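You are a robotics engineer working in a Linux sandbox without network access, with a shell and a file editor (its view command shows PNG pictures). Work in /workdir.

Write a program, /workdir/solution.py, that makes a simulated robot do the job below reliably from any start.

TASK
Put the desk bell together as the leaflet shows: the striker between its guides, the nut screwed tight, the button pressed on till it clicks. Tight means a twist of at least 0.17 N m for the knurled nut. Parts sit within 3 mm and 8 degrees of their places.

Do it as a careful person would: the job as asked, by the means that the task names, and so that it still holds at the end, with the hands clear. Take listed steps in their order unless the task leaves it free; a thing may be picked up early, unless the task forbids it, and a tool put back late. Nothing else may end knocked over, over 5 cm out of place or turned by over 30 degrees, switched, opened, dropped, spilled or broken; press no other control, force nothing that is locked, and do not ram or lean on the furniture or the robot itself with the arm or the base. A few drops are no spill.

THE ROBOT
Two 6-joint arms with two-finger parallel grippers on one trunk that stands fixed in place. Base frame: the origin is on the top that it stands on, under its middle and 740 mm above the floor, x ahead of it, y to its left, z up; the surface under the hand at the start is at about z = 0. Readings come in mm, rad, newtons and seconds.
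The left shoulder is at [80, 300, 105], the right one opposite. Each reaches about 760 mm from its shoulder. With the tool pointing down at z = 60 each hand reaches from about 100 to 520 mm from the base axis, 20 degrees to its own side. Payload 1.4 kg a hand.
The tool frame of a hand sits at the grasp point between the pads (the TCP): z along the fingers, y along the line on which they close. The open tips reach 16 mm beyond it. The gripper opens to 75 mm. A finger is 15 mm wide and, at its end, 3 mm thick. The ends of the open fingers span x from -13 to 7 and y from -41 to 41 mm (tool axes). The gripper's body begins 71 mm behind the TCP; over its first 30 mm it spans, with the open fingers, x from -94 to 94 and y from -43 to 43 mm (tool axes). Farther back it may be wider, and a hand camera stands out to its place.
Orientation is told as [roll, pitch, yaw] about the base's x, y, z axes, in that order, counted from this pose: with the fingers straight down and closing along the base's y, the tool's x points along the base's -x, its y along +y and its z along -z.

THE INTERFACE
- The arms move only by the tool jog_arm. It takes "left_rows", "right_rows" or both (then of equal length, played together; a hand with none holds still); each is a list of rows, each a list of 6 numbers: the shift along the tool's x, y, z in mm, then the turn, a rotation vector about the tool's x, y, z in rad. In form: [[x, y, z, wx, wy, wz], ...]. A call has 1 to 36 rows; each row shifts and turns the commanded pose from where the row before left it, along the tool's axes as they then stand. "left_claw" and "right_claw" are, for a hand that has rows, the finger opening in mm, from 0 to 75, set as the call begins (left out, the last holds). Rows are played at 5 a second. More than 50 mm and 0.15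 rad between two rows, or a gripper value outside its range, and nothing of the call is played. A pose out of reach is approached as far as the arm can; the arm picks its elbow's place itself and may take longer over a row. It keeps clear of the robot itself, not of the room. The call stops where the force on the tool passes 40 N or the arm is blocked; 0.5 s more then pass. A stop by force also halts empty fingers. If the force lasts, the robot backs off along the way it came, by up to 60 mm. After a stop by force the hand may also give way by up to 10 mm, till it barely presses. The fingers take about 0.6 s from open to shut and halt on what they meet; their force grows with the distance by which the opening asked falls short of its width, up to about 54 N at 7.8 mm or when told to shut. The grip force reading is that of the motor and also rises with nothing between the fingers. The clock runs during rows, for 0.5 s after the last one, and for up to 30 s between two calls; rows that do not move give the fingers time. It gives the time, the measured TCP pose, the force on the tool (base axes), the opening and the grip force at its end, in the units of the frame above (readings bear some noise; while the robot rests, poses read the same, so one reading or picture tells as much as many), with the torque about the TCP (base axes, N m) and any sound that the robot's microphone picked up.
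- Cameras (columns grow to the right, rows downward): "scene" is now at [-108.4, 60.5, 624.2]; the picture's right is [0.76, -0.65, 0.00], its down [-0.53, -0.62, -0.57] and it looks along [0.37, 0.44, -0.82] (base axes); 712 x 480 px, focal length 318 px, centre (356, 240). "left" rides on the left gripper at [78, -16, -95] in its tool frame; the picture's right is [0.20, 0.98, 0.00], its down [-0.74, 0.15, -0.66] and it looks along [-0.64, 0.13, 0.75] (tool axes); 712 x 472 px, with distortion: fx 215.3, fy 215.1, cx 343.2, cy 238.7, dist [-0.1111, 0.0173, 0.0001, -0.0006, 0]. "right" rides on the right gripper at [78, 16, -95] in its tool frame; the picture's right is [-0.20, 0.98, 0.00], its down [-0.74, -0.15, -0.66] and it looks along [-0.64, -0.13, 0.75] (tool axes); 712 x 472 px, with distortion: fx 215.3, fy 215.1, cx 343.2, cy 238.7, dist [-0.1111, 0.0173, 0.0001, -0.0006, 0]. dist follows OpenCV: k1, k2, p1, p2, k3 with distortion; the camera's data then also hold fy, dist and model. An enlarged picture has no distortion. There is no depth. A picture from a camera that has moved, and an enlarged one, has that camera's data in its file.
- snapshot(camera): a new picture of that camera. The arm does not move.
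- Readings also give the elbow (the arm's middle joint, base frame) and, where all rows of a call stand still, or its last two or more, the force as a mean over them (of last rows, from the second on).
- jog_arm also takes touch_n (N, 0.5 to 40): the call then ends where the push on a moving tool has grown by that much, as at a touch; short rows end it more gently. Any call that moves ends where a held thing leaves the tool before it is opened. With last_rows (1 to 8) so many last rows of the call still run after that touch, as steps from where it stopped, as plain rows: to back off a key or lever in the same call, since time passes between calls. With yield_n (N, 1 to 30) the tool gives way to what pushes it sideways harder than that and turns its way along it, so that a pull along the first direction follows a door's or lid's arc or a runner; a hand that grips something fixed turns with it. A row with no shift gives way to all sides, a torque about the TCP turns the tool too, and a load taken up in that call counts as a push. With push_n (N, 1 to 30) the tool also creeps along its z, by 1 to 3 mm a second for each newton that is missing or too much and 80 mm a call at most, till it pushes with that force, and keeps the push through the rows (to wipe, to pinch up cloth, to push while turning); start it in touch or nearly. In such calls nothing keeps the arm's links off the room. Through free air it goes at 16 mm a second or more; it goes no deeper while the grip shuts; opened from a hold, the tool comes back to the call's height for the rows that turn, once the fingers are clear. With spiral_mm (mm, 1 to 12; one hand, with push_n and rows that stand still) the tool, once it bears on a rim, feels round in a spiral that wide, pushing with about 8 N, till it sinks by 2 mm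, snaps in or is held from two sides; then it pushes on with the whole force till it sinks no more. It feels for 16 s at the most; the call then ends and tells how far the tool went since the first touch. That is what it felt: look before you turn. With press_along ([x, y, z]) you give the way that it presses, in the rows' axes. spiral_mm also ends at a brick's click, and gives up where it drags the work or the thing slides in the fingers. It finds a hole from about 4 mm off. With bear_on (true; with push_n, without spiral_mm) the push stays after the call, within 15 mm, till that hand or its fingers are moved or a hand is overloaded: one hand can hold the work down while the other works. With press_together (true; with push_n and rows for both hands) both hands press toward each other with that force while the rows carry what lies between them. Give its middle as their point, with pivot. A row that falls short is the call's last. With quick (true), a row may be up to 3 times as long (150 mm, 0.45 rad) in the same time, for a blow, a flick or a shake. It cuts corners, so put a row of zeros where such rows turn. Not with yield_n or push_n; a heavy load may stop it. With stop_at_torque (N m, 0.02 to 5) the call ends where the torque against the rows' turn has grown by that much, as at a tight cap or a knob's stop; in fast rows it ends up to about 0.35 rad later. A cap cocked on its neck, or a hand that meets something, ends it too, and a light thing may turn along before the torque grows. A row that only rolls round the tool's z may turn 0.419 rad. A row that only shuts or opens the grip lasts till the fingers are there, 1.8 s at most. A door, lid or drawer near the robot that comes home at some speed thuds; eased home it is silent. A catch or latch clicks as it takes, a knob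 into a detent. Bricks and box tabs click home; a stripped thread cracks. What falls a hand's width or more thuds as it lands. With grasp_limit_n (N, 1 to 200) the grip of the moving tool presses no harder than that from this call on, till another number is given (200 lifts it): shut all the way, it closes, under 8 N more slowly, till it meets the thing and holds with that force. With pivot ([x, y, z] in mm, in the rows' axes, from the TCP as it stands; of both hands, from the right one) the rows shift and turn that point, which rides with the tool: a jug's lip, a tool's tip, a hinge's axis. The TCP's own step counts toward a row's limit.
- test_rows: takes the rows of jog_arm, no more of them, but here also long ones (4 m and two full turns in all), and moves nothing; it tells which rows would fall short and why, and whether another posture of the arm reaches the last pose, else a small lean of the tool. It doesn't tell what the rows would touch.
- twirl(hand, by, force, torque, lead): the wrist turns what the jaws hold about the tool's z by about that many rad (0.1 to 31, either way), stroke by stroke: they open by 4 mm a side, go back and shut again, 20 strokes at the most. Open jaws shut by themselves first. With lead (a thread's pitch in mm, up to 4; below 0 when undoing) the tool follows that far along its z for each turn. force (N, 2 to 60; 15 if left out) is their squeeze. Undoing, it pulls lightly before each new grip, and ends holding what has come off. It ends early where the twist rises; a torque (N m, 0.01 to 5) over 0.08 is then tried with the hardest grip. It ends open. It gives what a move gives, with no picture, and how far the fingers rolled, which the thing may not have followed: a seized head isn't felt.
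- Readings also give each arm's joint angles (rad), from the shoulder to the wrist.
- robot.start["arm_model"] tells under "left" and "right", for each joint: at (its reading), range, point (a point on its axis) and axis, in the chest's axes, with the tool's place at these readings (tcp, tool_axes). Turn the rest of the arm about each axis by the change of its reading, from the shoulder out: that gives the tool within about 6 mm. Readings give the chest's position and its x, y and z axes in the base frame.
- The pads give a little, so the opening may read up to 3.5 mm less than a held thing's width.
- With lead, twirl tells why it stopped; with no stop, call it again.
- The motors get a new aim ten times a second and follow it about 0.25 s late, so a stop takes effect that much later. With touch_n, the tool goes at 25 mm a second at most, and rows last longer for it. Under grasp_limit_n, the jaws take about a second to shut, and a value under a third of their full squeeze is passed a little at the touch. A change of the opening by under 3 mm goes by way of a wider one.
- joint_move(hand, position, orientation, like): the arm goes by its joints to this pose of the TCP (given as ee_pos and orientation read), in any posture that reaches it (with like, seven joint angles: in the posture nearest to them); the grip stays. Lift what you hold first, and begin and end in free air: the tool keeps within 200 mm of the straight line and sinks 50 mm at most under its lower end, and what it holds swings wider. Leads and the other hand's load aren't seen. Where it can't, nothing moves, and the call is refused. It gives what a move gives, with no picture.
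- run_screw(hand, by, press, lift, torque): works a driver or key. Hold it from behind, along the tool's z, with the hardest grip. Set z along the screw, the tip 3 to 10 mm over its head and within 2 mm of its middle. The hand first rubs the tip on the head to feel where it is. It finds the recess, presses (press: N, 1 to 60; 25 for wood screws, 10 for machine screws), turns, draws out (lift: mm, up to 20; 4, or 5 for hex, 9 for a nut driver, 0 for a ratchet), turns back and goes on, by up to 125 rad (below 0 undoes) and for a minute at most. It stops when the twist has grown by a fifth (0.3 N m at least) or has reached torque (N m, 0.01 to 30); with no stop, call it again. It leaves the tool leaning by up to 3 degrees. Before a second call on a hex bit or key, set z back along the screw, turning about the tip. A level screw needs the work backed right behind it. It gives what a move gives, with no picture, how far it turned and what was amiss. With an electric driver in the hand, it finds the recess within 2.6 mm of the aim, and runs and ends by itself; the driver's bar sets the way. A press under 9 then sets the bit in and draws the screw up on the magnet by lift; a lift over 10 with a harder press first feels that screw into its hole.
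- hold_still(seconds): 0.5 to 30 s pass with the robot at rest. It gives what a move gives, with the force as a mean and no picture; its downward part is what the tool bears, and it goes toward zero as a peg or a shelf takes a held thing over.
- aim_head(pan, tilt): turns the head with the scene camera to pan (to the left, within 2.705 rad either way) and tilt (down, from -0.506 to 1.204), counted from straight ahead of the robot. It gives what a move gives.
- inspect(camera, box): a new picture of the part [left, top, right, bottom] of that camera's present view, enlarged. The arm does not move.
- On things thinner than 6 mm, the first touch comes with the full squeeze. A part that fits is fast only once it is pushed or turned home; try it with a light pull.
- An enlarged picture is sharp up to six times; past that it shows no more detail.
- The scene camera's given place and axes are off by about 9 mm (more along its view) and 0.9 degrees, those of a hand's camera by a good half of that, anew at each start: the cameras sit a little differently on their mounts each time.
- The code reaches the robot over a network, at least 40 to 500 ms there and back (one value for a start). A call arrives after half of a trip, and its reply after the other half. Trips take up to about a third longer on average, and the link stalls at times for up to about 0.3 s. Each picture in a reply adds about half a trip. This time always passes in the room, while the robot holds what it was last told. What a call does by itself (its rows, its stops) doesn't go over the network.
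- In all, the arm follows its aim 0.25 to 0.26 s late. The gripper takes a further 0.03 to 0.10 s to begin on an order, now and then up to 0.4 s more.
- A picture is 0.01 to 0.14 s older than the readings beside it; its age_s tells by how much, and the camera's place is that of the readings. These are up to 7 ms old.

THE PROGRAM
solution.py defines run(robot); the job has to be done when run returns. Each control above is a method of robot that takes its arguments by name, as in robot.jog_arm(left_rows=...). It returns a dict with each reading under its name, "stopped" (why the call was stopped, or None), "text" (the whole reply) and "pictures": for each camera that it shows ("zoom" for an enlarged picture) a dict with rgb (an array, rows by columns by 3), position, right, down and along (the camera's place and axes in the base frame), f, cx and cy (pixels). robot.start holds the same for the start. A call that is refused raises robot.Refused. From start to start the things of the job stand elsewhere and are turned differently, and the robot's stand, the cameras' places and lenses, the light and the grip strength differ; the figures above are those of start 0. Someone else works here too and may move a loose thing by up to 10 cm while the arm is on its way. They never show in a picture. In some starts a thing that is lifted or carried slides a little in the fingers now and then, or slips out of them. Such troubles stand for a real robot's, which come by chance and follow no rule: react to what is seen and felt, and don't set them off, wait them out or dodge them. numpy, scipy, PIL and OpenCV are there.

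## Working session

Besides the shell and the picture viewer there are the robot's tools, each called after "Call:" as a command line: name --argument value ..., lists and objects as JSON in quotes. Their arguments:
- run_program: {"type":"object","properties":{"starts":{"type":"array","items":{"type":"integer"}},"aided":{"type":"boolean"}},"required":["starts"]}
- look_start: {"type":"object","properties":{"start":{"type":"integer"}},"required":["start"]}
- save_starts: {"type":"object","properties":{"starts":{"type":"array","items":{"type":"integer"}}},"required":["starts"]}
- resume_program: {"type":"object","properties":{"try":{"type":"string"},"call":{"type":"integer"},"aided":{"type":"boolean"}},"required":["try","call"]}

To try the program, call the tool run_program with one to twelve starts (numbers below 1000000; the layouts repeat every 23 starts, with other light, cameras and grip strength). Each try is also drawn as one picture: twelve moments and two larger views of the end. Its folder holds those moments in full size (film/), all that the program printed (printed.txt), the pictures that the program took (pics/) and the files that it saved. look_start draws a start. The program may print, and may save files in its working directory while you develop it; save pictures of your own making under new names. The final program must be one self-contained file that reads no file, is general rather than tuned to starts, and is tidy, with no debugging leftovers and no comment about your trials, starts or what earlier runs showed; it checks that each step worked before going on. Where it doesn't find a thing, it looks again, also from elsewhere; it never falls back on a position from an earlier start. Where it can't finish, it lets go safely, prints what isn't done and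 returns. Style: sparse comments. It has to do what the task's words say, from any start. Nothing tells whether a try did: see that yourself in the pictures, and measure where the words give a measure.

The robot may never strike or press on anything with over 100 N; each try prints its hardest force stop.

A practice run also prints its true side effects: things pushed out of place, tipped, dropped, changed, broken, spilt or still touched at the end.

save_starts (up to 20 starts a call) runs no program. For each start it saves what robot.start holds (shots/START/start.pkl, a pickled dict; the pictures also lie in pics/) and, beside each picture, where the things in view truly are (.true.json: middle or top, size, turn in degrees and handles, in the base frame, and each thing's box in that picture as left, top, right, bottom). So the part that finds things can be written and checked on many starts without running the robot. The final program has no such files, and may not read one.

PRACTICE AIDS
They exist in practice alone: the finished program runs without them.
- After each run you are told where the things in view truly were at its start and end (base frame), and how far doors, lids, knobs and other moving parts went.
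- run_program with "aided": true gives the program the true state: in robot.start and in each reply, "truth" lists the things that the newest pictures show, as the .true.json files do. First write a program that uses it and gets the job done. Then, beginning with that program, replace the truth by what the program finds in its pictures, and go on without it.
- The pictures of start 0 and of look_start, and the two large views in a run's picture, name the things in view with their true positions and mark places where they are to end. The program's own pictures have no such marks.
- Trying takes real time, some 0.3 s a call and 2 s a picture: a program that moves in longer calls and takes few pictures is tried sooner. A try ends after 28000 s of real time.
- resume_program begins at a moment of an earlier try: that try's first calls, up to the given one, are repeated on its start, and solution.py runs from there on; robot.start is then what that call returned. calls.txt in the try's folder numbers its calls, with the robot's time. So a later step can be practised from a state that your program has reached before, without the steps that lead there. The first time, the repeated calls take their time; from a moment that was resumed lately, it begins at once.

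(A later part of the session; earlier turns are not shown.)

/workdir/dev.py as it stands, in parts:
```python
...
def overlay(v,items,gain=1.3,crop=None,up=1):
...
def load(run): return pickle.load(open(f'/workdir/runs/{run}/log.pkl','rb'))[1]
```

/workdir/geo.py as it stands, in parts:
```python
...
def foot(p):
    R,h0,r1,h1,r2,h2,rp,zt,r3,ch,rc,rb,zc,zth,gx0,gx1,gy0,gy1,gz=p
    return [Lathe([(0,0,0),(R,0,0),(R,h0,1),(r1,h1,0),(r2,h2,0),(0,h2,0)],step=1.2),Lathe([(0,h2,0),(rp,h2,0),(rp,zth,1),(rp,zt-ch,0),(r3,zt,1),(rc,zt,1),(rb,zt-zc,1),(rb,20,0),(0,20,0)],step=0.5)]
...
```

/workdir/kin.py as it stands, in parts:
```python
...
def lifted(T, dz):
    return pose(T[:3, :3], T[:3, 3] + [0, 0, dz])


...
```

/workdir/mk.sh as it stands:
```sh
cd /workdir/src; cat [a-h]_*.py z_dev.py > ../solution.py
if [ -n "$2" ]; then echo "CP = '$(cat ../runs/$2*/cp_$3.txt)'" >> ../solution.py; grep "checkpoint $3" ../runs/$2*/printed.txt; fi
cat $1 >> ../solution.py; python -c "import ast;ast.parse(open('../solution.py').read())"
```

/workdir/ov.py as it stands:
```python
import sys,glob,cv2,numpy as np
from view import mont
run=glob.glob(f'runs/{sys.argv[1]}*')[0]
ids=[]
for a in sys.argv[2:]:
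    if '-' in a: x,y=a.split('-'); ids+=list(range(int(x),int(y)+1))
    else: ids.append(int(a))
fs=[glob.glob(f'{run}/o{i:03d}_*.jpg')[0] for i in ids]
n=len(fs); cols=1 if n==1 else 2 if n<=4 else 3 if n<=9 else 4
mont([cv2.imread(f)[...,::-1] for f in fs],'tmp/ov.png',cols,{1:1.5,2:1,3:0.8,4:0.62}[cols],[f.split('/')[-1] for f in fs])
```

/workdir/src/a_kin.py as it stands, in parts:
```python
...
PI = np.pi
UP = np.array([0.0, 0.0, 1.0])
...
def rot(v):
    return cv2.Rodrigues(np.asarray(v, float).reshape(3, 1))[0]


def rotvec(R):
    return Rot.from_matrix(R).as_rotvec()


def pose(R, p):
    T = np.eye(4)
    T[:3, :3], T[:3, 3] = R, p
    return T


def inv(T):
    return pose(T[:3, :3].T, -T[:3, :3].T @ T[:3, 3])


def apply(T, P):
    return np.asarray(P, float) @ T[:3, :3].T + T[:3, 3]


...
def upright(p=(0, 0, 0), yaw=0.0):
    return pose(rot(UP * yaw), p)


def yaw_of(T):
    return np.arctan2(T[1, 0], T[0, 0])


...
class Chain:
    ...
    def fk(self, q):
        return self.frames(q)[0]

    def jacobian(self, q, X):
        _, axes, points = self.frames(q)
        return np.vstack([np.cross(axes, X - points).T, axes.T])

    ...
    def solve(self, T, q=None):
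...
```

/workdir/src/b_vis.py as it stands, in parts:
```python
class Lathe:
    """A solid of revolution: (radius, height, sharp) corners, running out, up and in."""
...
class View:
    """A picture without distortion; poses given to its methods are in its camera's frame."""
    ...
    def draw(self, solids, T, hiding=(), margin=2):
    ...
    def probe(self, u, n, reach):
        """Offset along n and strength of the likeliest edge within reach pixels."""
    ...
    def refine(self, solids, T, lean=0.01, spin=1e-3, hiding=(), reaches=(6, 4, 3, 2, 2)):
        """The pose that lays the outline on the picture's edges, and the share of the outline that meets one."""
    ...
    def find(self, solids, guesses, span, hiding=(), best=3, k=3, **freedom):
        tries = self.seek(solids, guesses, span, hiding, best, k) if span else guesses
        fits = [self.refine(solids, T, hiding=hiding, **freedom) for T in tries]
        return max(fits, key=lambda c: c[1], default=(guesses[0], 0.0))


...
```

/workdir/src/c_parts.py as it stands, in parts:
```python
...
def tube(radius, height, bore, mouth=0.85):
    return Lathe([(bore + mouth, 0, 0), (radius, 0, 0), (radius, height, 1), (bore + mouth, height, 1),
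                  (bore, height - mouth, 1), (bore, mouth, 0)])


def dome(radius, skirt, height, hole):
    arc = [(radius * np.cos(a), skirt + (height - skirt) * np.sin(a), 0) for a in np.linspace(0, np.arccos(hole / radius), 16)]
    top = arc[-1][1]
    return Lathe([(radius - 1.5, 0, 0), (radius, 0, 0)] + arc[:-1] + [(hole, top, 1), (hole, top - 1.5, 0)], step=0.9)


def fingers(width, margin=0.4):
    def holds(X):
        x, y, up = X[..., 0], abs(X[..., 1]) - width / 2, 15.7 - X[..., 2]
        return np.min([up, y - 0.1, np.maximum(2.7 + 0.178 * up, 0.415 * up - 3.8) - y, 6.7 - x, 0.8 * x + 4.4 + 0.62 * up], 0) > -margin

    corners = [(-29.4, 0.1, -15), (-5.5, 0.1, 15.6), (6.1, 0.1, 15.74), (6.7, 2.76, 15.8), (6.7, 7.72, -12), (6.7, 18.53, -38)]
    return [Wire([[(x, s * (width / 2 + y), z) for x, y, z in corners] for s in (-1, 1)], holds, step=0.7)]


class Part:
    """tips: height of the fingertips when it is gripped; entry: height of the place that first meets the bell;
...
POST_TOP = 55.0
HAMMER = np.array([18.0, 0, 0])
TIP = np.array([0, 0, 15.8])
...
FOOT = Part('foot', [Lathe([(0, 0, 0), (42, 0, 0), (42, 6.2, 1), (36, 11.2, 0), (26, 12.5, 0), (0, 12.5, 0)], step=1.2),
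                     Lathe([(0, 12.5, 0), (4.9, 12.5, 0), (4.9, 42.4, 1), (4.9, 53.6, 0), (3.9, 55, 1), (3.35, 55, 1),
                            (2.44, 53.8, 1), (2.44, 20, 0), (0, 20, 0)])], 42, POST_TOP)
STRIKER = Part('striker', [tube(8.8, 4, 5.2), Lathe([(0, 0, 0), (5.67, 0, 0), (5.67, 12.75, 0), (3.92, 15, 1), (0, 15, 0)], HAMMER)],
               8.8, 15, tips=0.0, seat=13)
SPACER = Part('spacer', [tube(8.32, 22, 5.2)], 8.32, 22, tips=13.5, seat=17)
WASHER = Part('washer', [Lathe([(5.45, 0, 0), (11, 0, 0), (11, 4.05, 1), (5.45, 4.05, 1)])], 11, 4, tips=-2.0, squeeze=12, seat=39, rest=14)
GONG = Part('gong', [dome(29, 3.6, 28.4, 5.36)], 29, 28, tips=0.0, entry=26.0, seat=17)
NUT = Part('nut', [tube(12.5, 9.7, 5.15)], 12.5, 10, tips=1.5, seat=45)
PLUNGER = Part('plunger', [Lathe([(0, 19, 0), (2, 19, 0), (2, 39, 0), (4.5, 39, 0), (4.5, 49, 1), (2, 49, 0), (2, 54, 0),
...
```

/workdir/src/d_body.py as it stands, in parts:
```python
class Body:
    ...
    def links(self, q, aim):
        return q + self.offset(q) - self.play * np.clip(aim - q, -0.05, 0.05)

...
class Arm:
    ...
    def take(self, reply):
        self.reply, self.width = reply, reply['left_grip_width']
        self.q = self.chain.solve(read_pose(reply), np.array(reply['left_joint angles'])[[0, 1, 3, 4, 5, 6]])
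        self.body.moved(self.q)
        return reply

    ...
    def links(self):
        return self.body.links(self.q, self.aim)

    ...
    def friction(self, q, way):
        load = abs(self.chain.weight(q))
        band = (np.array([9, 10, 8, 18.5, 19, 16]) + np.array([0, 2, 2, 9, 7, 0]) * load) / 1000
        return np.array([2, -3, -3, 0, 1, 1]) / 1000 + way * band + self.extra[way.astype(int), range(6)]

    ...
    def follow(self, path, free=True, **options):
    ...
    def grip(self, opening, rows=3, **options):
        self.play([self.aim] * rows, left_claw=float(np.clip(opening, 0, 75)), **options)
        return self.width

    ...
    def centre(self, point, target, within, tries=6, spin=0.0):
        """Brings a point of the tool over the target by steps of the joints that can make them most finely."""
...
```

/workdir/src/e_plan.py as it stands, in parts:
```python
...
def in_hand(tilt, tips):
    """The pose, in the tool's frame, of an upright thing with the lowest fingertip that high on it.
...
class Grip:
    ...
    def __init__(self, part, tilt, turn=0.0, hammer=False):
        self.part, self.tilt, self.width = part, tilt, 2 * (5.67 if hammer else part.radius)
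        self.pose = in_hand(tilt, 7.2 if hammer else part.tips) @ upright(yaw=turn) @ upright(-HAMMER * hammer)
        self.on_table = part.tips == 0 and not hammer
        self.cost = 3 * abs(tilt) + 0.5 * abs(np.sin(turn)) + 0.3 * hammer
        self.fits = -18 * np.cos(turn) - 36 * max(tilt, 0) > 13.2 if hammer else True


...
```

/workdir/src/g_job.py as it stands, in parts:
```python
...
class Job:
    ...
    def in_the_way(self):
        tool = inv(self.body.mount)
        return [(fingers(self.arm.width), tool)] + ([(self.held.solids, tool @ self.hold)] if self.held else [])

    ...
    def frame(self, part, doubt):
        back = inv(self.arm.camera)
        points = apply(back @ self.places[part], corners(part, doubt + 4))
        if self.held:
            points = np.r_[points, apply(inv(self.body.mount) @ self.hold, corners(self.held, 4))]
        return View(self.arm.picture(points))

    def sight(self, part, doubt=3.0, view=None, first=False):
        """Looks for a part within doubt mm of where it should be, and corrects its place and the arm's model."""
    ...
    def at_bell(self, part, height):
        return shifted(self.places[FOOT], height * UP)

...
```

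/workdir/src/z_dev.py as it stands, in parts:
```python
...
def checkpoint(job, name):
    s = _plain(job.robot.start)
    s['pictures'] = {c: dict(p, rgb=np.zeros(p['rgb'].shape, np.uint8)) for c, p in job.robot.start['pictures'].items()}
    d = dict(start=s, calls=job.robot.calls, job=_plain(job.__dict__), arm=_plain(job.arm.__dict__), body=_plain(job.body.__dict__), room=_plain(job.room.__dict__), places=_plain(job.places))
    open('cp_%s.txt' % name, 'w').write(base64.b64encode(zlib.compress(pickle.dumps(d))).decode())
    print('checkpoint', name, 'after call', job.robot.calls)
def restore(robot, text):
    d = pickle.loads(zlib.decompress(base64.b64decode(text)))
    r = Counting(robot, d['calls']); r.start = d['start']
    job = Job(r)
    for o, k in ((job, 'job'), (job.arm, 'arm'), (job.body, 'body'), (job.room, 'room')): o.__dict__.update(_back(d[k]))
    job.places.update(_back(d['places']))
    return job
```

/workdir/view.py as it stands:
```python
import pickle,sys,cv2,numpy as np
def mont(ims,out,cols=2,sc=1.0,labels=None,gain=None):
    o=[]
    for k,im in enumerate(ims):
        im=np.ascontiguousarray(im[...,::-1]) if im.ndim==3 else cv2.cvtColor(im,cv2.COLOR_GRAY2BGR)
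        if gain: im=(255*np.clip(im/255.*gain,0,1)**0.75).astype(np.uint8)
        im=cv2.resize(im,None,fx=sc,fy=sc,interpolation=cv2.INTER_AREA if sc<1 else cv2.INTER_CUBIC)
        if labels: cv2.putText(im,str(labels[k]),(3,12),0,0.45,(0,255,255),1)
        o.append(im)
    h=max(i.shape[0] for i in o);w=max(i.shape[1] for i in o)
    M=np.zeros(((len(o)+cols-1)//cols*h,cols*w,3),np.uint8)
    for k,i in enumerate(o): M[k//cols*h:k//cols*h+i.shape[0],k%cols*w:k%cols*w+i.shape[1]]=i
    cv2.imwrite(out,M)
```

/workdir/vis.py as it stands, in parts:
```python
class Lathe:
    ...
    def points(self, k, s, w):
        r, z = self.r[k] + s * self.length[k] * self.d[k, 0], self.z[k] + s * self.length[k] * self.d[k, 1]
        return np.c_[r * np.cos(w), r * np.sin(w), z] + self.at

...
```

Call:
run_program --starts '[0]' --aided true

```text
start 0: the program ran to its end; ended at 269 s after 197 calls; force stops 0; side effects: bell nut is still touched; picture: runs/014_start0/film.png
truly, at the start (base frame, mm): bell foot middle [376.0, 316.0, 28.0], turned -31.0 degrees; bell striker middle [333.0, 417.0, 8.0], turned 178.0 degrees; bell spacer middle [422.0, 439.0, 11.0], turned 176.0 degrees; fibre washer middle [515.0, 464.0, 16.0], turned -131.0 degrees; bell gong middle [199.0, 180.0, 14.0], turned 120.0 degrees; bell plunger middle [581.0, 539.0, 36.0], turned -131.0 degrees; knurled nut middle [257.0, 392.0, 5.0], turned -163.0 degrees; bell button middle [155.0, 297.0, 6.0], turned 129.0 degrees; bell leaflet middle [563.0, 111.0, 133.0], turned -135.0 degrees; bell parts board middle [548.0, 502.0, 13.0], turned -131.0 degrees
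truly, at the end (base frame, mm): bell foot middle [374.0, 316.0, 28.0], turned -31.0 degrees; bell striker middle [380.0, 312.0, 21.0], turned -31.0 degrees; bell spacer middle [375.0, 317.0, 28.0], turned -87.0 degrees; fibre washer middle [375.0, 316.0, 41.0], turned 103.0 degrees; bell gong middle [375.0, 316.0, 31.0], turned -86.0 degrees; bell plunger middle [581.0, 540.0, 36.0], turned -131.0 degrees; knurled nut middle [375.0, 316.0, 55.0], turned -86.0 degrees; bell button middle [155.0, 297.0, 6.0], turned 129.0 degrees; bell parts board middle [548.0, 502.0, 13.0], turned -131.0 degrees; bell leaflet middle [563.0, 111.0, 133.0], turned -135.0 degrees
03] sur 20.119 scale 0.996
 216.5 seated [ 2.26 -0.3  20.23] 17 [1.3, 0.1, 3.0]
 220.9 [82] foot 0.577 True [375.74 317.72  -0.13] -31.664 moved [0.08 0.16 0.01] sur 4.241 scale 0.999
checkpoint gong after call 165
 226.1 [83] foot 0.521 True [375.55 317.86  -0.18] -31.664 moved [-0.18  0.13 -0.05] sur 4.070 scale 0.998
 229.9 [84] foot 0.519 True [376.33 318.1   -0.24] -31.664 moved [ 0.77  0.24 -0.06] sur 8.356 scale 0.998
 234.0 [85] foot 0.534 True [376.98 318.26  -0.27] -31.664 moved [ 0.66  0.16 -0.03] sur 4.466 scale 1.000
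 238.3 [86] foot 0.518 True [377.21 318.34  -0.3 ] -31.664 moved [ 0.23  0.09 -0.03] sur 16.527 scale 1.002
 238.3 grip nut 0 25.000 [-0.45  0.05  2.21  0.88  1.57  0.05]
 242.5 [87] nut 0.820 True [258.36 394.65  -0.03] -163.000 moved [ 1.36  2.65 -0.03] sur 0.983 scale 0.993
 244.7 [88] nut 0.844 True [258.88 394.86  -0.06] -163.000 moved [ 0.52  0.21 -0.03] sur 1.693 scale 0.993
 246.3 [89] nut 0.845 True [258.7  395.03  -0.09] -163.000 moved [-0.18  0.17 -0.03] sur 2.903 scale 0.994
 246.3 miss [ 0.23 -0.29 -4.39]
 247.8 miss [ 1.39  0.37 -0.67]
 250.1 miss [ 0.79  0.05 -0.15]
 250.1 [90] nut 0.854 True [258.71 395.06  -0.1 ] -163.000 moved [ 0.01  0.03 -0.01] sur 0.280 scale 0.997
 250.1 before [-0.69  0.3  -0.22] [ -0.11   0.95 -11.26]
 253.6 shut 24.100 16.200
 253.6 [91] held nut 0.878 d [-0.23 -0.14 -0.29] [-0.47 -0.05 -0.  ] y 0.094 scale 0.997
 255.3 [92] held nut 0.865 d [-0.23 -0.09 -0.35] [-0.11  0.13 -0.  ] y 0.114 scale 0.997
 260.5 [93] held nut 0.836 d [-0.09 -0.07 -0.13] [ 0.18 -0.35 -0.  ] y 0.130 scale 0.999
 260.5 [94] foot 0.599 True [377.51 317.37  -0.04] -31.664 moved [ 0.3  -0.97  0.26] sur 8.515 scale 0.999
 262.7 [95] held nut 0.843 d [-0.06 -0.02 -0.06] [ 0.08 -0.02  0.  ] y 0.127 scale 0.999
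 262.7 [96] foot 0.599 True [378.21 317.34  -0.05] -31.664 moved [ 0.7  -0.03 -0.  ] sur 14.035 scale 0.999
 262.7 aside [-0.3  -0.77] gap 5.491 lean [-0.16 -0.27]
 266.7 centred [ 0.22 -0.07]
 266.7 [97] held nut 0.822 d [0.02 0.03 0.  ] [ 0.05 -0.02  0.  ] y 0.097 scale 1.000
 266.7 [98] foot 0.601 True [378.14 317.27  -0.03] -31.664 moved [-0.07 -0.06  0.02] sur 4.786 scale 1.001
 266.7 aside [-0.17 -0.06] gap 4.816 lean [-0.1  -0.14]
 268.8 [99] held nut 0.812 d [ 0.06 -0.01 -0.15] [ 1.44 -0.91  0.  ] y 0.119 scale 0.999
 268.8 [100] foot 0.596 True [378.47 316.81  -0.  ] -31.664 moved [ 0.33 -0.47  0.02] sur 22.142 scale 1.004
 268.8 entered [-0.22  0.63 -5.29] [-1.6, -0.2, 0.1]
checkpoint nut after call 197
```

```bash
cd /workdir && cat > geo3.py <<'E'
from dev import *
import glob,json
def views(run):
    run=glob.glob(f'/workdir/runs/{run}*')[0]
    zs=sorted(glob.glob(run+'/pics/*_zoom.png'),key=lambda f:int(f.split('/')[-1].split('_')[0])); L=pickle.load(open(run+'/fits.pkl','rb'))
    def pic(e):
        f=zs[e['n']]; j=json.load(open(f[:-4]+'.json')); j['rgb']=cv2.imread(f)[...,::-1].copy(); return j
    return L,pic
class Fing:
    def __init__(s,w): s.w=w
    def holds(s,X):
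        x, y, up = X[..., 0], abs(X[..., 1]) - s.w / 2, 15.7 - X[..., 2]
        return np.min([up, y - 0.1, np.maximum(2.7 + 0.178 * up, 0.415 * up - 3.8) - y, 6.7 - x, 0.8 * x + 4.4 + 0.62 * up], 0) > -0.5
def fit(make,p,free,V,Ts,hid,prior,reaches=(8,6,4,3,2,2),sig=2.0):
    p=np.array(p,float); p0=p.copy(); Ts=list(Ts); T00=list(Ts)
    for reach in reaches:
        S=make(p); Sd=[make(p+0.01*np.eye(len(p))[i]) for i in free]
        H=np.eye(len(free))/sig**2; b=(p0-p)[free]/sig**2; keep=[]; qs=[]
        for vi,v in enumerate(V):
            T=Ts[vi]; P,u,n=v.draw(S,T,hid[vi]); kept=v.kept
            off,g=v.probe(u,n,reach); w0=g**2/(g**2+0.07**2); w=0.1*w0/(1+(off/(0.4*reach))**2)**2; qs.append(np.mean(w0*np.exp(-.5*(off/.8)**2)))
            X=P@T[:3,:3].T+T[:3,3]
            a=np.c_[n,-(n*X[:,:2]).sum(1)/X[:,2]]*(v.f/X[:,2:])@T[:3,:3]
            Jp=np.c_[a,np.cross(P,a)]
            Js=np.array([((np.concatenate([d.points(*s.ids) for s,d in zip(S,D)])[kept]-P)*a).sum(1)/0.01 for D in Sd]).T
            W=1/np.array(prior[vi])**2; D=inv(T)@T00[vi]
            A=np.linalg.inv(Jp.T@(Jp*w[:,None])+np.diag(W)); B=Jp.T@(Js*w[:,None]); c=Jp.T@(w*off)+W*np.r_[D[:3,3],rotvec(D[:3,:3])]
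            H+=Js.T@(Js*w[:,None])-B.T@A@B; b+=Js.T@(w*off)-B.T@A@c; keep.append((A,B,c))
        d=np.linalg.solve(H,b); p[free]+=d
        for vi,(A,B,c) in enumerate(keep):
            e=A@(c-B@d); Ts[vi]=Ts[vi]@pose(rot(e[3:]),e[:3])
        print(reach,p,np.round(qs,2))
    print('sd',np.sqrt(np.diag(np.linalg.inv(H)))); print([ (inv(a)@b)[:3,3] for a,b in zip(T00,Ts)])
    return p,Ts
if __name__=='__main__':
    import geo
    L,pic=views('014')
    FS=geo.foot([42,6.2,36,11.2,26,12.5,4.9,55,3.9,1.4,3.35,2.44,1.18,42.4,0,0,0,0,0])
    V=[];Ts=[];hid=[];pr=[]
    zs=[0,3,7,11,15,19,22,24.5,26.3]
    def gong(p):
        from scipy.interpolate import PchipInterpolator as I
        pts=np.array([(r,z) for r,z in zip(p[:9],zs)]+[(p[9],p[10])])
        s=np.arange(10); q=I(s,pts)(np.linspace(0,9,28))
        return [Lathe([(p[0]-1.5,0,0)]+[(r,z,i==27) for i,(r,z) in enumerate(q)]+[(p[9],p[10]-p[11],1),(p[9]+5,p[10]-p[11]-1,0),(p[5]-2,zs[5]-1,0),(p[3]-1.5,zs[3],0)],step=0.9)]
    for e in L:
        f=[([Fing(e['width'])],inv(e['mount']))]
        if e['tag']=='foot' and 'gong' in e['built'] and not e['held']:
            v=View(pic(e)); T=e['T']
            T,q=v.refine(FS,T,lean=0.005,hiding=f+[(gong([29.5,29.5,29.3,28,27,25,22,18,13,5.4,28,2]),lifted(np.eye(4),0)@T@pose(np.eye(3),[0,0,17]))],reaches=(3,2,2)); print(e['id'],q,(inv(e['T'])@T)[:3,3])
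            V.append(v);Ts.append(T@pose(np.eye(3),[0,0,17]));hid.append(f+[(FS,T)]);pr.append([.3,.3,.15,.01,.01,.001])
        if e['tag']=='gong':
            W=e['places']['gong'].copy(); W[2,3]=0
            V.append(View(pic(e)));Ts.append(inv(e['camera'])@W);hid.append(f);pr.append([5,5,.7,.004,.004,.001])
        if e['tag']=='held gong' and len(V)<9:
            V.append(View(pic(e)));Ts.append(e['T']);hid.append(f);pr.append([5,5,5,.02,.02,.001])
    p,Ts=fit(gong,[29,29,28.7,27.8,26.2,23.5,20.5,16.5,12,5.4,27.7,1.8],list(range(12)),V,Ts,hid,pr,reaches=(12,10,8,6,4,3,3,2,2))
    mont([overlay(v,[(gong(p),T,h)],crop=420,up=2) for v,T,h in zip(V,Ts,hid)][:12],'tmp/m0.png',4)
E
python geo3.py
```

```text
82 0.7310354675735836 [-0.01 -0.01  0.04]
83 0.675527592110879 [-0.01  0.   -0.05]
84 0.7135375226783583 [ 0.   -0.   -0.01]
85 0.6311541106814076 [-0.05 -0.05  0.1 ]
86 0.6827800496368093 [-0.01 -0.    0.01]
12 [29.05 29.08 29.05 28.43 26.89 24.15 21.37 18.22 11.91  5.28 28.2   1.02] [0.2  0.13 0.27 0.25 0.17 0.2  0.46 0.38 0.38 0.19 0.17 0.21 0.32 0.2 ]
10 [29.04 28.98 29.07 28.55 27.07 24.45 21.72 18.36 12.    5.24 27.98  0.48] [0.55 0.61 0.59 0.53 0.55 0.51 0.7  0.67 0.63 0.54 0.52 0.29 0.55 0.7 ]
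8 [29.01 28.99 29.04 28.58 27.12 24.55 21.86 18.3  12.07  5.25 27.9   0.3 ] [0.63 0.68 0.65 0.64 0.63 0.66 0.7  0.64 0.65 0.71 0.75 0.54 0.63 0.81]
6 [29.   28.99 29.05 28.59 27.15 24.61 21.92 18.34 12.08  5.26 27.8   0.13] [0.66 0.72 0.67 0.66 0.65 0.69 0.68 0.62 0.64 0.74 0.78 0.6  0.67 0.82]
4 [28.99 28.98 29.05 28.6  27.17 24.66 21.96 18.4  12.03  5.28 27.75  0.06] [0.69 0.74 0.69 0.67 0.67 0.71 0.69 0.64 0.64 0.76 0.79 0.61 0.68 0.83]
3 [28.98 28.99 29.06 28.61 27.18 24.69 21.97 18.45 12.01  5.3  27.73  0.03] [0.7  0.75 0.7  0.68 0.71 0.74 0.7  0.66 0.65 0.75 0.78 0.62 0.69 0.89]
3 [28.98 28.99 29.06 28.61 27.19 24.71 21.98 18.44 12.    5.32 27.69  0.01] [0.7  0.76 0.71 0.68 0.74 0.75 0.71 0.67 0.65 0.73 0.8  0.63 0.7  0.87]
2 [28.97 28.99 29.06 28.61 27.19 24.72 21.98 18.5  11.97  5.34 27.67  0.02] [0.7  0.76 0.72 0.69 0.75 0.75 0.72 0.67 0.66 0.75 0.81 0.64 0.7  0.9 ]
2 [28.98 28.99 29.06 28.61 27.19 24.72 21.97 18.5  11.98  5.35 27.65  0.03] [0.7  0.76 0.71 0.68 0.75 0.75 0.72 0.67 0.66 0.79 0.82 0.64 0.71 0.9 ]
sd [0.05 0.08 0.06 0.04 0.06 0.09 0.13 0.52 1.99 0.04 0.15 0.17]
[array([ 0.33,  0.27, -0.17]), array([ 0.75,  0.45, -0.29]), array([ 0.56,  0.36, -0.81]), array([ 0.6 ,  0.44, -0.73]), array([-0.97, -0.82, -3.44]), array([-1.07, -0.94, -3.57]), array([-0.51, -0.48, -2.87]), array([-0.54, -0.63, -3.06]), array([-0.59, -0.6 , -3.16]), array([ 0.17,  0.04, -0.01]), array([0.34, 0.03, 0.02]), array([0.25, 0.13, 0.06]), array([ 0.02, -0.04,  0.04]), array([ 0.24, -0.03,  0.03])]
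```

View /workdir/tmp/m0.png

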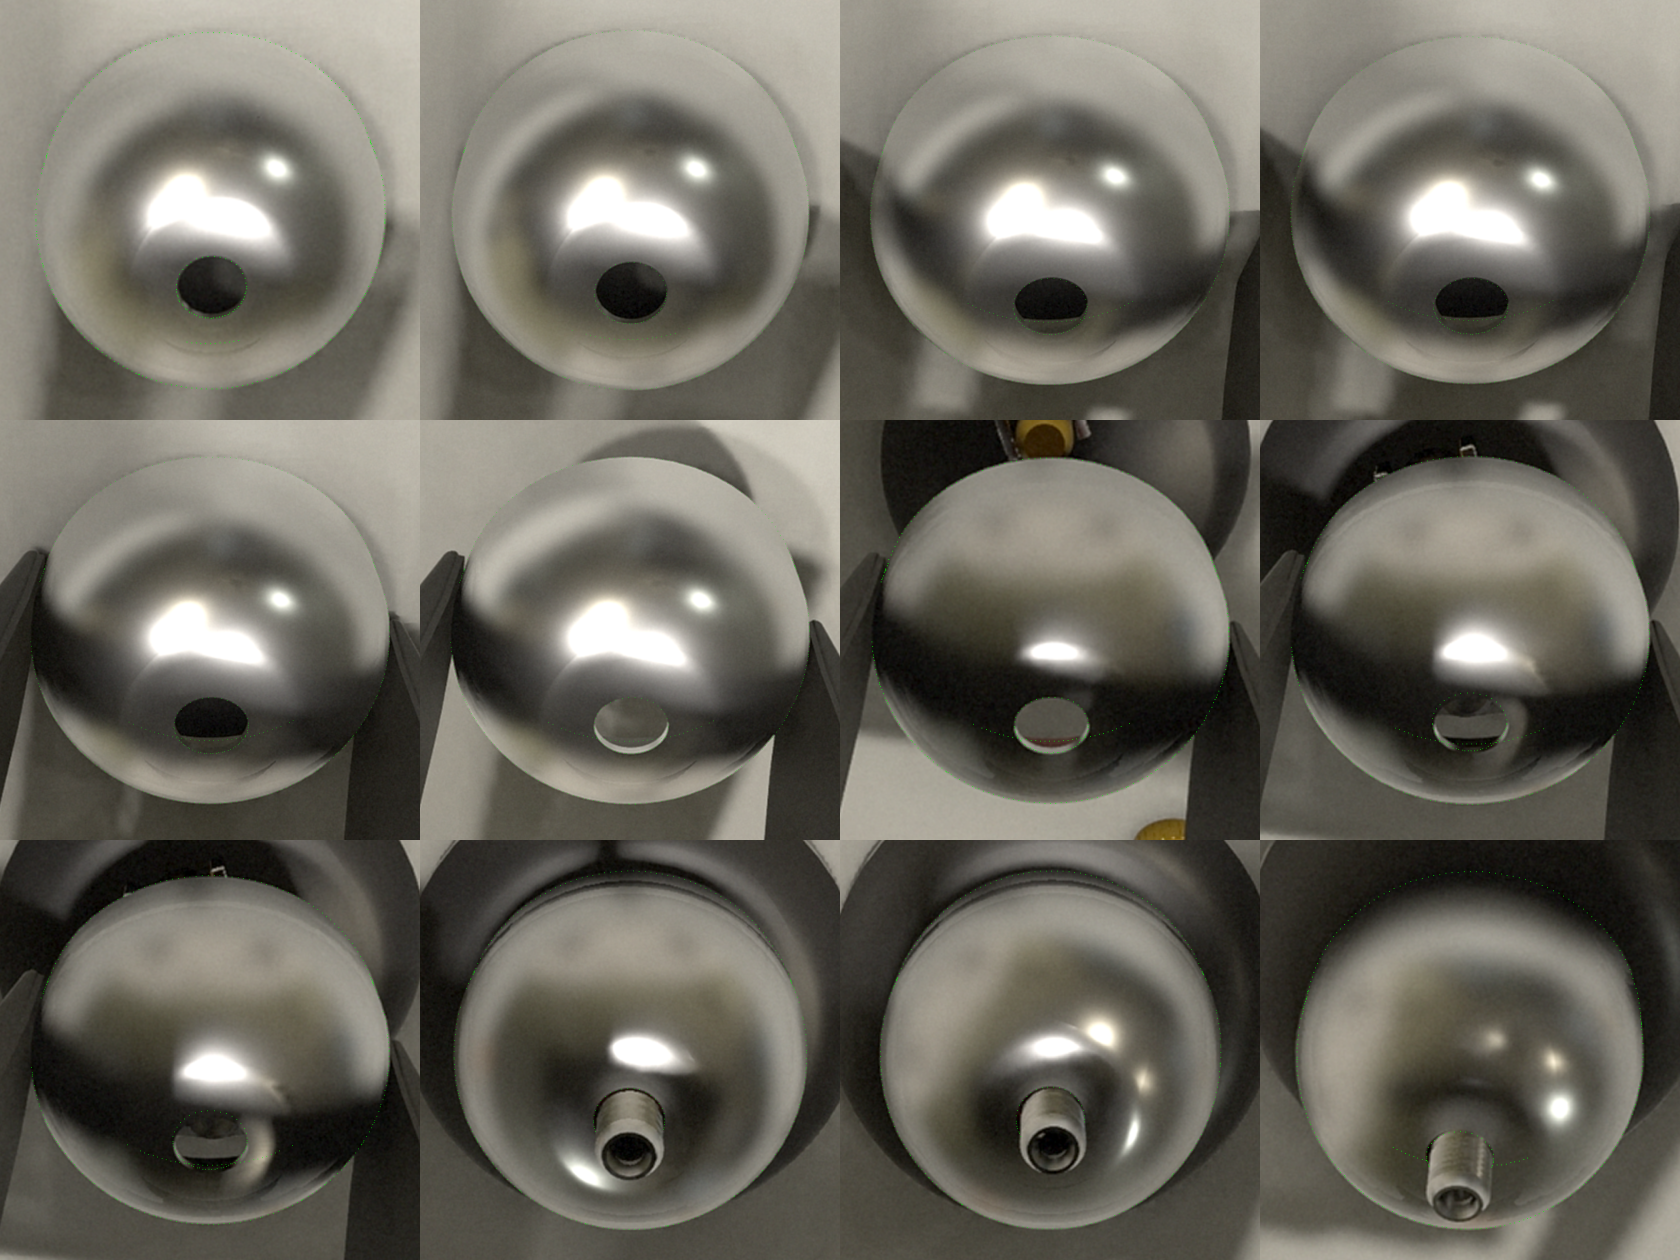

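```bash
cd /workdir && cat > geo4.py <<'E'
from geo3 import *
import geo
def go(name,make,p,free,runs,z=0,spin=.001):
    V=[];Ts=[];hid=[];pr=[]
    for run in runs:
        L,pic=views(run)
        for e in L:
            f=[([Fing(e['width'])],inv(e['mount']))]
            if e['tag']==name:
                W=e['places'][name].copy(); W[2,3]=z
                v=View(pic(e)); T=inv(e['camera'])@W
                V.append(v);Ts.append(T);hid.append(f);pr.append([5,5,.3,.004,.004,spin])
    print(name)
    p,Ts=fit(make,p,free,V,Ts,hid,pr,reaches=(6,4,3,3,2,2),sig=1)
    return [overlay(v,[(make(p),T,h)],crop=420,up=2) for v,T,h in zip(V,Ts,hid)][1:3]
if __name__=='__main__':
    ims=go('striker',geo.striker,[9,4.05,6.2,5.3,.85,18.35,5.78,15.2,4,2.3],range(10),['014'],spin=.05) if 0 else []
    ims+=go('striker',geo.striker,[9,4.05,6.2,5.3,.85,18.35,5.78,15.2,4,2.3],list(range(10)),['014'],spin=.05)
    ims+=go('spacer',geo.tube,[8.4,22.1,6.1,5.25,.82],list(range(5)),['014'])
    ims+=go('nut',geo.tube,[12.4,9.7,6.0,5.15,.82],list(range(5)),['014'])
    ims+=go('washer',geo.washer,[11,4.05,5.45],list(range(3)),['014'],14)
    mont(ims,'tmp/m0.png',4)
E
python geo4.py | grep -v '^[3-6] '
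```

```text
striker
2 [ 8.95  3.89  6.09  5.33  0.86 17.69  5.46 15.2   4.    1.92] [0.6  0.77 0.78 0.76]
2 [ 8.95  3.9   6.09  5.33  0.86 17.69  5.46 15.2   4.    1.95] [0.6  0.77 0.79 0.76]
sd [0.03 0.22 0.03 0.03 0.15 0.14 0.05 0.3  0.04 0.34]
[array([ 0.11, -0.06,  0.08]), array([0.02, 0.  , 0.1 ]), array([ 0.07, -0.06, -0.04]), array([ 0.17, -0.17, -0.21])]
spacer
2 [ 8.44 21.91  6.16  5.33  0.86] [0.83 0.85 0.85 0.85]
2 [ 8.44 21.91  6.16  5.33  0.86] [0.83 0.84 0.84 0.85]
sd [0.02 0.11 0.03 0.03 0.06]
[array([-0.04, -0.05,  0.12]), array([-0.05, -0.13,  0.15]), array([-0.31, -0.2 , -0.22]), array([-0.22, -0.12, -0.11])]
nut
2 [12.44  9.56  5.98  5.13  0.82] [0.82 0.86 0.86 0.86]
2 [12.43  9.56  5.98  5.13  0.82] [0.82 0.85 0.86 0.86]
sd [0.03 0.08 0.03 0.02 0.06]
[array([-0.04, -0.02, -0.05]), array([-0.08, -0.03, -0.08]), array([ 0.04, -0.06,  0.01]), array([0.11, 0.03, 0.15])]
washer
2 [10.95  4.06  5.36] [0.67 0.69 0.72 0.71]
2 [10.95  4.06  5.35] [0.67 0.69 0.72 0.71]
sd [0.03 0.06 0.06]
[array([-0.  ,  0.  , -0.04]), array([ 0.08, -0.03,  0.02]), array([ 0.08, -0.07,  0.06]), array([-0.03, -0.07, -0.03])]
```

```bash
cd /workdir/src && cat > t2.py <<'E'
def run(robot):
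    job = restore(robot, CP)
    arm = job.arm
    def state(tag):
        view = job.frame(FOOT, 4)
        job.sight(FOOT, 6, view)
        T = inv(arm.camera) @ job.places[FOOT]
        N, share = view.find(NUT.solids, [T @ upright(UP * z) for z in np.arange(44, 55, 1.)], 1, job.in_the_way()[:1], lean=0.05)
        job.note(tag, view, [(NUT.solids, N)], share, (inv(T) @ N)[:3, 3], np.degrees((inv(T) @ N)[:2, 2]))
    state('start')
    job.held = None
    for k in range(3):
        r = arm.take(robot.twirl(hand='left', by=12, force=10, torque=0.25, lead=1.5))
        print(r['text'])
        arm.aim = arm.q.copy()
        state('twirled')
E
cd .. && sh mk.sh t2.py 014 nut; tail -5 runs/014_start0/calls.txt
```

```text
checkpoint nut after call 197
193 265.6 s jog_arm
194 266.7 s jog_arm
195 266.8 s inspect
196 268.8 s jog_arm
197 268.9 s inspect
```

Call:
resume_program --try "014_start0" --call 197

```text
start 0: the program ran to its end; ended at 386 s after 7 calls; force stops 0; side effects: bell foot is still touched; bell gong is still touched; picture: runs/015_start0/film.png
truly, at the start (base frame, mm): bell foot middle [376.0, 316.0, 28.0], turned -31.0 degrees; bell striker middle [333.0, 417.0, 8.0], turned 178.0 degrees; bell spacer middle [422.0, 439.0, 11.0], turned 176.0 degrees; fibre washer middle [515.0, 464.0, 16.0], turned -131.0 degrees; bell gong middle [199.0, 180.0, 14.0], turned 120.0 degrees; bell plunger middle [581.0, 539.0, 36.0], turned -131.0 degrees; knurled nut middle [257.0, 392.0, 5.0], turned -163.0 degrees; bell button middle [155.0, 297.0, 6.0], turned 129.0 degrees; bell leaflet middle [563.0, 111.0, 133.0], turned -135.0 degrees; bell parts board middle [548.0, 502.0, 13.0], turned -131.0 degrees
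truly, at the end (base frame, mm): bell foot middle [385.0, 314.0, 28.0], turned -37.0 degrees; bell striker middle [390.0, 309.0, 21.0], turned -38.0 degrees; bell spacer middle [386.0, 313.0, 28.0], turned -84.0 degrees; fibre washer middle [385.0, 313.0, 43.0], turned 163.0 degrees; bell gong middle [388.0, 313.0, 33.0], turned 27.0 degrees; bell plunger middle [581.0, 540.0, 36.0], turned -131.0 degrees; knurled nut middle [385.0, 314.0, 54.0], turned 83.0 degrees; bell button middle [155.0, 297.0, 6.0], turned 129.0 degrees; bell parts board middle [548.0, 502.0, 13.0], turned -131.0 degrees; bell leaflet middle [563.0, 111.0, 133.0], turned -135.0 degrees
mean force: [0.1, 0.03, -0.11]
right_ft_torque: [0.01, 0.01, 0.04]
right_grip_width: 75.1
right_gripper_force: 0.2
right_joint angles: [0.131, -0.646, 0.0, 1.84, 0.918, 1.497, 0.173]
right_elbow: [-77.9, -318.2, 315.9]
chest position: [-0.2, 0.1, 104.9]
chest axes: [[1.0, 0.0, 0.0], [0.0, 1.0, 0.0], [0.0, 0.0, 1.0]]
head pan, tilt: [0.866, 0.958]
fingers rolled: 3.526
strokes: 4
 330.7 [3] foot 0.504 True [377.27 321.47   0.04] -31.664 moved [-1.51  4.73  0.01] sur 1.094 scale 1.001
 330.7 [4] twirled 0.787 [-0.32 -0.64 48.12] [-0.25 -0.73]
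time: 359.4
left_ee_pos: [384.8, 317.8, 28.2]
left_orientation: [-0.063, -0.047, -2.026]
left_wrist_force: [4.3, -0.6, 1.8]
left_ft_torque: [-0.08, -0.07, 0.07]
left_grip_width: 56.1
left_gripper_force: 9.9
left_joint angles: [0.061, 0.264, 0.0, 1.913, 1.042, 1.55, -1.967]
left_elbow: [147.8, 295.0, 360.1]
right_ee_pos: [304.9, -248.0, 301.7]
right_orientation: [0.346, -0.995, -0.19]
right_wrist_force: [-0.2, 0.0, -0.4]
right_ft_torque: [0.0, -0.01, -0.02]
right_grip_width: 75.1
right_gripper_force: 0.2
right_joint angles: [0.131, -0.646, 0.0, 1.84, 0.918, 1.497, 0.173]
right_elbow: [-77.9, -318.2, 315.9]
chest position: [-0.2, 0.1, 104.9]
chest axes: [[1.0, 0.0, 0.0], [0.0, 1.0, 0.0], [0.0, 0.0, 1.0]]
head pan, tilt: [0.866, 0.958]
fingers rolled: 0.052
strokes: 3
stopped: the arm has no room for the strokes
 359.4 [5] foot 0.260 False [377.27 321.47   0.04] -31.664 moved [0. 0. 0.] sur 1.094 scale 1.012
 359.4 [6] twirled 0.269 [-0.44 -2.18 47.79] [1.89 1.06]
time: 386.1
left_ee_pos: [389.9, 319.1, 28.6]
left_orientation: [-0.061, -0.035, -1.841]
left_wrist_force: [1.9, -1.3, 0.7]
left_ft_torque: [-0.08, -0.21, 0.07]
left_grip_width: 56.1
left_gripper_force: 11.3
left_joint angles: [0.061, 0.302, 0.0, 1.861, 1.045, 1.55, -1.782]
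left_elbow: [158.0, 294.1, 357.0]
right_ee_pos: [304.9, -248.0, 301.7]
right_orientation: [0.346, -0.995, -0.19]
right_wrist_force: [-1.0, -0.5, 0.0]
right_ft_torque: [-0.02, 0.0, 0.0]
right_grip_width: 75.1
right_gripper_force: 0.0
right_joint angles: [0.131, -0.646, 0.0, 1.84, 0.918, 1.497, 0.173]
right_elbow: [-77.9, -318.2, 315.9]
chest position: [-0.2, 0.1, 104.9]
chest axes: [[1.0, 0.0, 0.0], [0.0, 1.0, 0.0], [0.0, 0.0, 1.0]]
head pan, tilt: [0.866, 0.958]
fingers rolled: 0.052
strokes: 3
stopped: the arm has no room for the strokes
 386.1 [7] foot 0.220 False [377.27 321.47   0.04] -31.664 moved [0. 0. 0.] sur 1.094 scale 0.997
 386.1 [8] twirled 0.229 [-1.71  0.06 53.35] [ 1.41 -0.08]
```

```bash
cd /workdir && grep -v '^right\|^chest\|^head' runs/015_start0/printed.txt | head -22; python ov.py 015 2 4 6 8
```

```text
 268.8 [1] foot 0.606 True [378.77 316.74   0.03] -31.664 moved [ 0.31 -0.06  0.03] sur 11.191 scale 1.002
 268.8 [2] start 0.793 [-0.54  0.42 49.78] [-0.87  0.64]
time: 330.7
left_ee_pos: [372.8, 316.0, 25.7]
left_orientation: [-0.054, -0.058, -2.106]
left_wrist_force: [1.3, -0.9, 1.6]
left_mean force: [1.86, -0.04, 2.03]
left_ft_torque: [0.01, 0.05, 0.06]
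left_grip_width: 75.1
left_gripper_force: 0.3
left_joint angles: [0.059, 0.211, 0.0, 1.988, 1.016, 1.545, -2.049]
left_elbow: [135.0, 295.0, 363.1]
fingers rolled: 3.526
strokes: 4
 330.7 [3] foot 0.504 True [377.27 321.47   0.04] -31.664 moved [-1.51  4.73  0.01] sur 1.094 scale 1.001
 330.7 [4] twirled 0.787 [-0.32 -0.64 48.12] [-0.25 -0.73]
time: 359.4
left_ee_pos: [384.8, 317.8, 28.2]
left_orientation: [-0.063, -0.047, -2.026]
left_wrist_force: [4.3, -0.6, 1.8]
left_ft_torque: [-0.08, -0.07, 0.07]
left_grip_width: 56.1
```

View /workdir/tmp/ov.png

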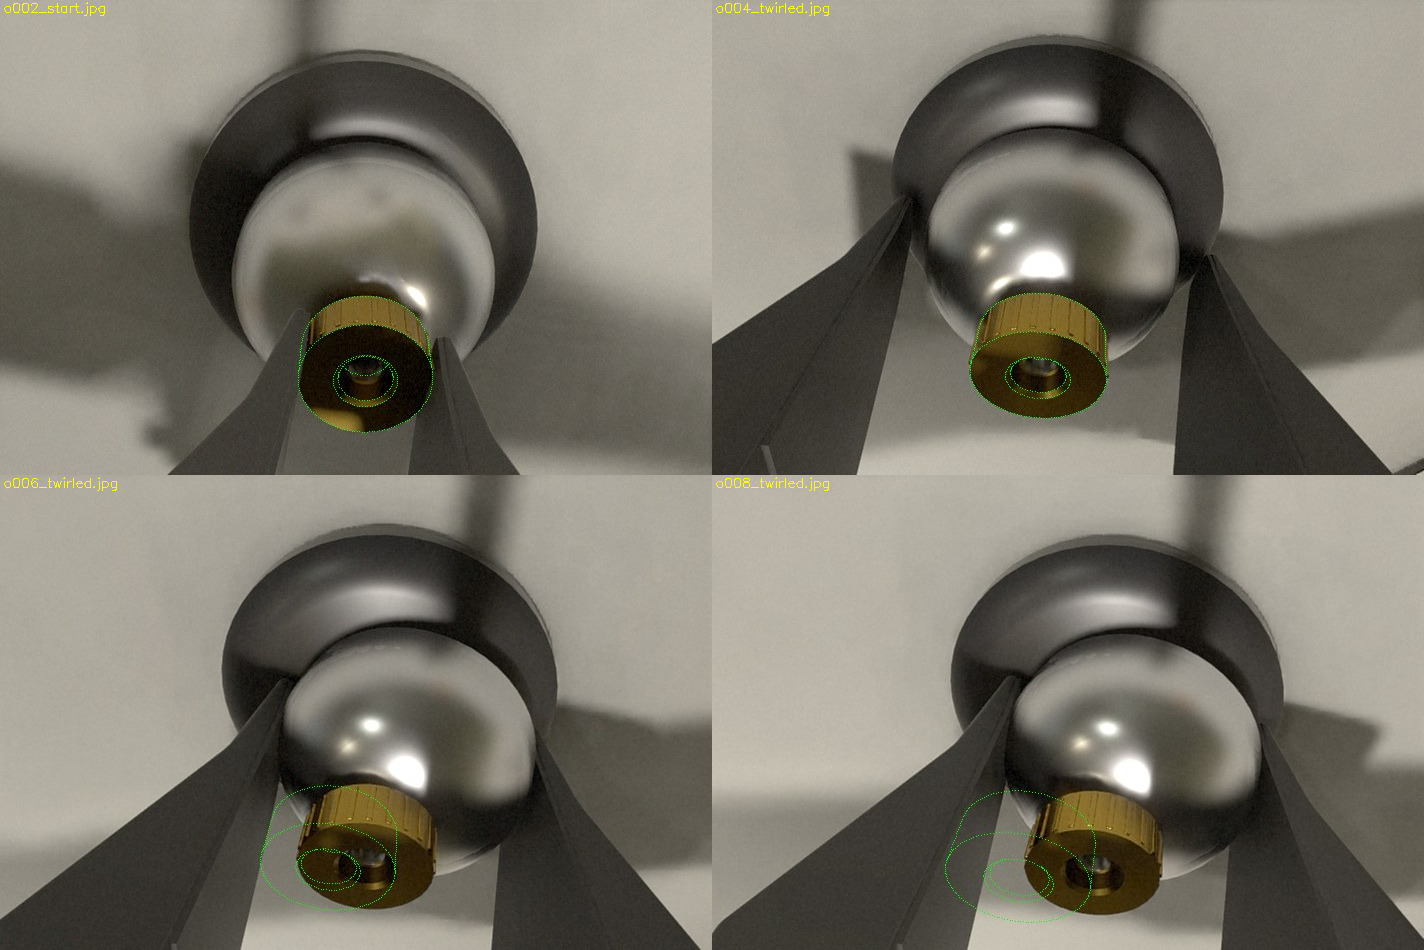

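```bash
cd /workdir/src && python - <<'E'
s=open('c_parts.py').read()
a=s.index('def dome'); b=s.index('def fingers')
s=s[:a]+s[b:]
s=s.replace("STRIKER = Part('striker', [tube(8.8, 4, 5.2), Lathe([(0, 0, 0), (5.67, 0, 0), (5.67, 12.75, 0), (3.92, 15, 1), (0, 15, 0)], HAMMER)],\n               8.8,","STRIKER = Part('striker', [tube(8.95, 4, 5.3), Lathe([(0, 0, 0), (5.5, 0, 0), (5.5, 13.2, 0), (4, 15.1, 1), (0, 15.1, 0)], HAMMER)],\n               8.95,")
s=s.replace('HAMMER = np.array([18.0','HAMMER = np.array([17.75')
s=s.replace('tube(8.32, 22, 5.2)], 8.32','tube(8.44, 22, 5.32)], 8.44').replace('tube(12.5, 9.7, 5.15)','tube(12.43, 9.6, 5.13)')
s=s.replace('[(5.45, 0, 0), (11, 0, 0), (11, 4.05, 1), (5.45, 4.05, 1)]','[(5.37, 0, 0), (10.96, 0, 0), (10.96, 4.05, 1), (5.37, 4.05, 1)]')
s=s.replace("[dome(29, 3.6, 28.4, 5.36)], 29","""[Lathe([(27.5, 0, 0), (29, 0, 0), (29, 7, 0), (28.9, 9, 0), (28.6, 11, 0), (28, 13, 0), (27.2, 15, 0), (26.1, 17, 0),
                           (24.7, 19, 0), (23.45, 20.5, 0), (22, 22, 0), (20.3, 23.35, 0), (18.3, 24.6, 0), (15.5, 25.9, 0),
                           (12.5, 26.8, 0), (9, 27.45, 0), (5.35, 27.8, 1), (5.35, 26.5, 0)], step=0.9)],
            29""").replace('entry=26.0','entry=26.3')
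open('c_parts.py','w').write(s)
s=open('e_plan.py').read()
s=s.replace('5.67 if hammer','5.5 if hammer')
open('e_plan.py','w').write(s)
E
cat > t2.py <<'E'
KP = np.array([80, 80, 80, 10, 10, 10.])
def wrench(arm, X, way):
    tau = KP * (arm.aim - arm.q - arm.friction(arm.q, way))
    J = arm.chain.jacobian(arm.links, X); J[:3] /= 1000
    return np.linalg.solve(J.T, tau)
def nut_height(job, near):
    arm = job.arm
    view = job.frame(FOOT, 4)
    job.sight(FOOT, 6, view)
    T = inv(arm.camera) @ job.places[FOOT]
    N, share = view.find(NUT.solids, [T @ upright(UP * (near + z)) for z in (-2, 0, 2)], 1.5, job.in_the_way()[:1], lean=0.01)
    eye, p = inv(T)[:3, 3], apply(inv(T) @ N, NUT.middle)
    d = p - eye
    s = -(eye[:2] @ d[:2]) / (d[:2] @ d[:2])
    z = (eye + s * d)[2] - NUT.middle[2]
    job.note('nut', view, [(NUT.solids, N)], share, (inv(T) @ N)[:3, 3], np.degrees((inv(T) @ N)[:2, 2]), 'height', z)
    return z
def arc(job, angle, drop, rate=0.125, start=None):
    arm = job.arm
    A, F = arm.tool if start is None else start, upright(job.places[FOOT][:3, 3])
    n = max(3, int(abs(angle) / rate) + 3)
    v = np.minimum(np.minimum(np.arange(n) + 0.5, n - 0.5 - np.arange(n)) / 2.5, 1)
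    return [job.chain.solve(F @ upright(-UP * drop * s, angle * s) @ inv(F) @ A) for s in np.cumsum(v) / v.sum()]
def run(robot):
    job = restore(robot, CP)
    arm = job.arm
    job.held = None
    z = nut_height(job, 50)
    G = in_hand(0, 1.0)
    for k in range(9):
        angle = -1.85 - arm.links[5]
        path = arc(job, angle, 1.5 * -angle / 2 / PI + 0.7)
        arm.follow(path, free=False)
        way = np.sign(path[-1] - path[-3])
        print('turned', angle, 'lag', (arm.aim - arm.q - arm.friction(arm.q, way)) * 1000, 'wrench', wrench(arm, job.places[FOOT][:3, 3] + 50 * UP, way), arm.reply['left_ft_torque'], arm.reply['left_wrist_force'], [l for l in arm.heard.split('\n') if 'sound' in l or 'hear' in l])
        print('  off', (arm.tool @ inv(job.chain.fk(path[-1])) @ job.at_bell(NUT, 50))[:3, 3] - job.at_bell(NUT, 50)[:3, 3])
        arm.grip(37, 1)
        z = nut_height(job, z - 0.9)
        ideal = upright(job.places[FOOT][:3, 3] + z * UP, yaw_of(arm.tool @ G)) @ inv(G)
        arm.follow(arc(job, 3.6, 0, start=ideal))
        z = nut_height(job, z)
        target = job.places[FOOT][:3, 3] + z * UP
        print('  back', target - apply(arm.tool, G[:3, 3]), arm.links[5])
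        arm.centre(G[:3, 3], target, 0.7, 3)
        print('  back', target - apply(arm.tool, G[:3, 3]))
        checkpoint(job, 's%d' % k)
        arm.grip(0, 5, grasp_limit_n=8)
        print('  width', arm.width, arm.reply['left_gripper_force'])
E
cd .. && sh mk.sh t2.py 014 nut
```

```text
checkpoint nut after call 197
```

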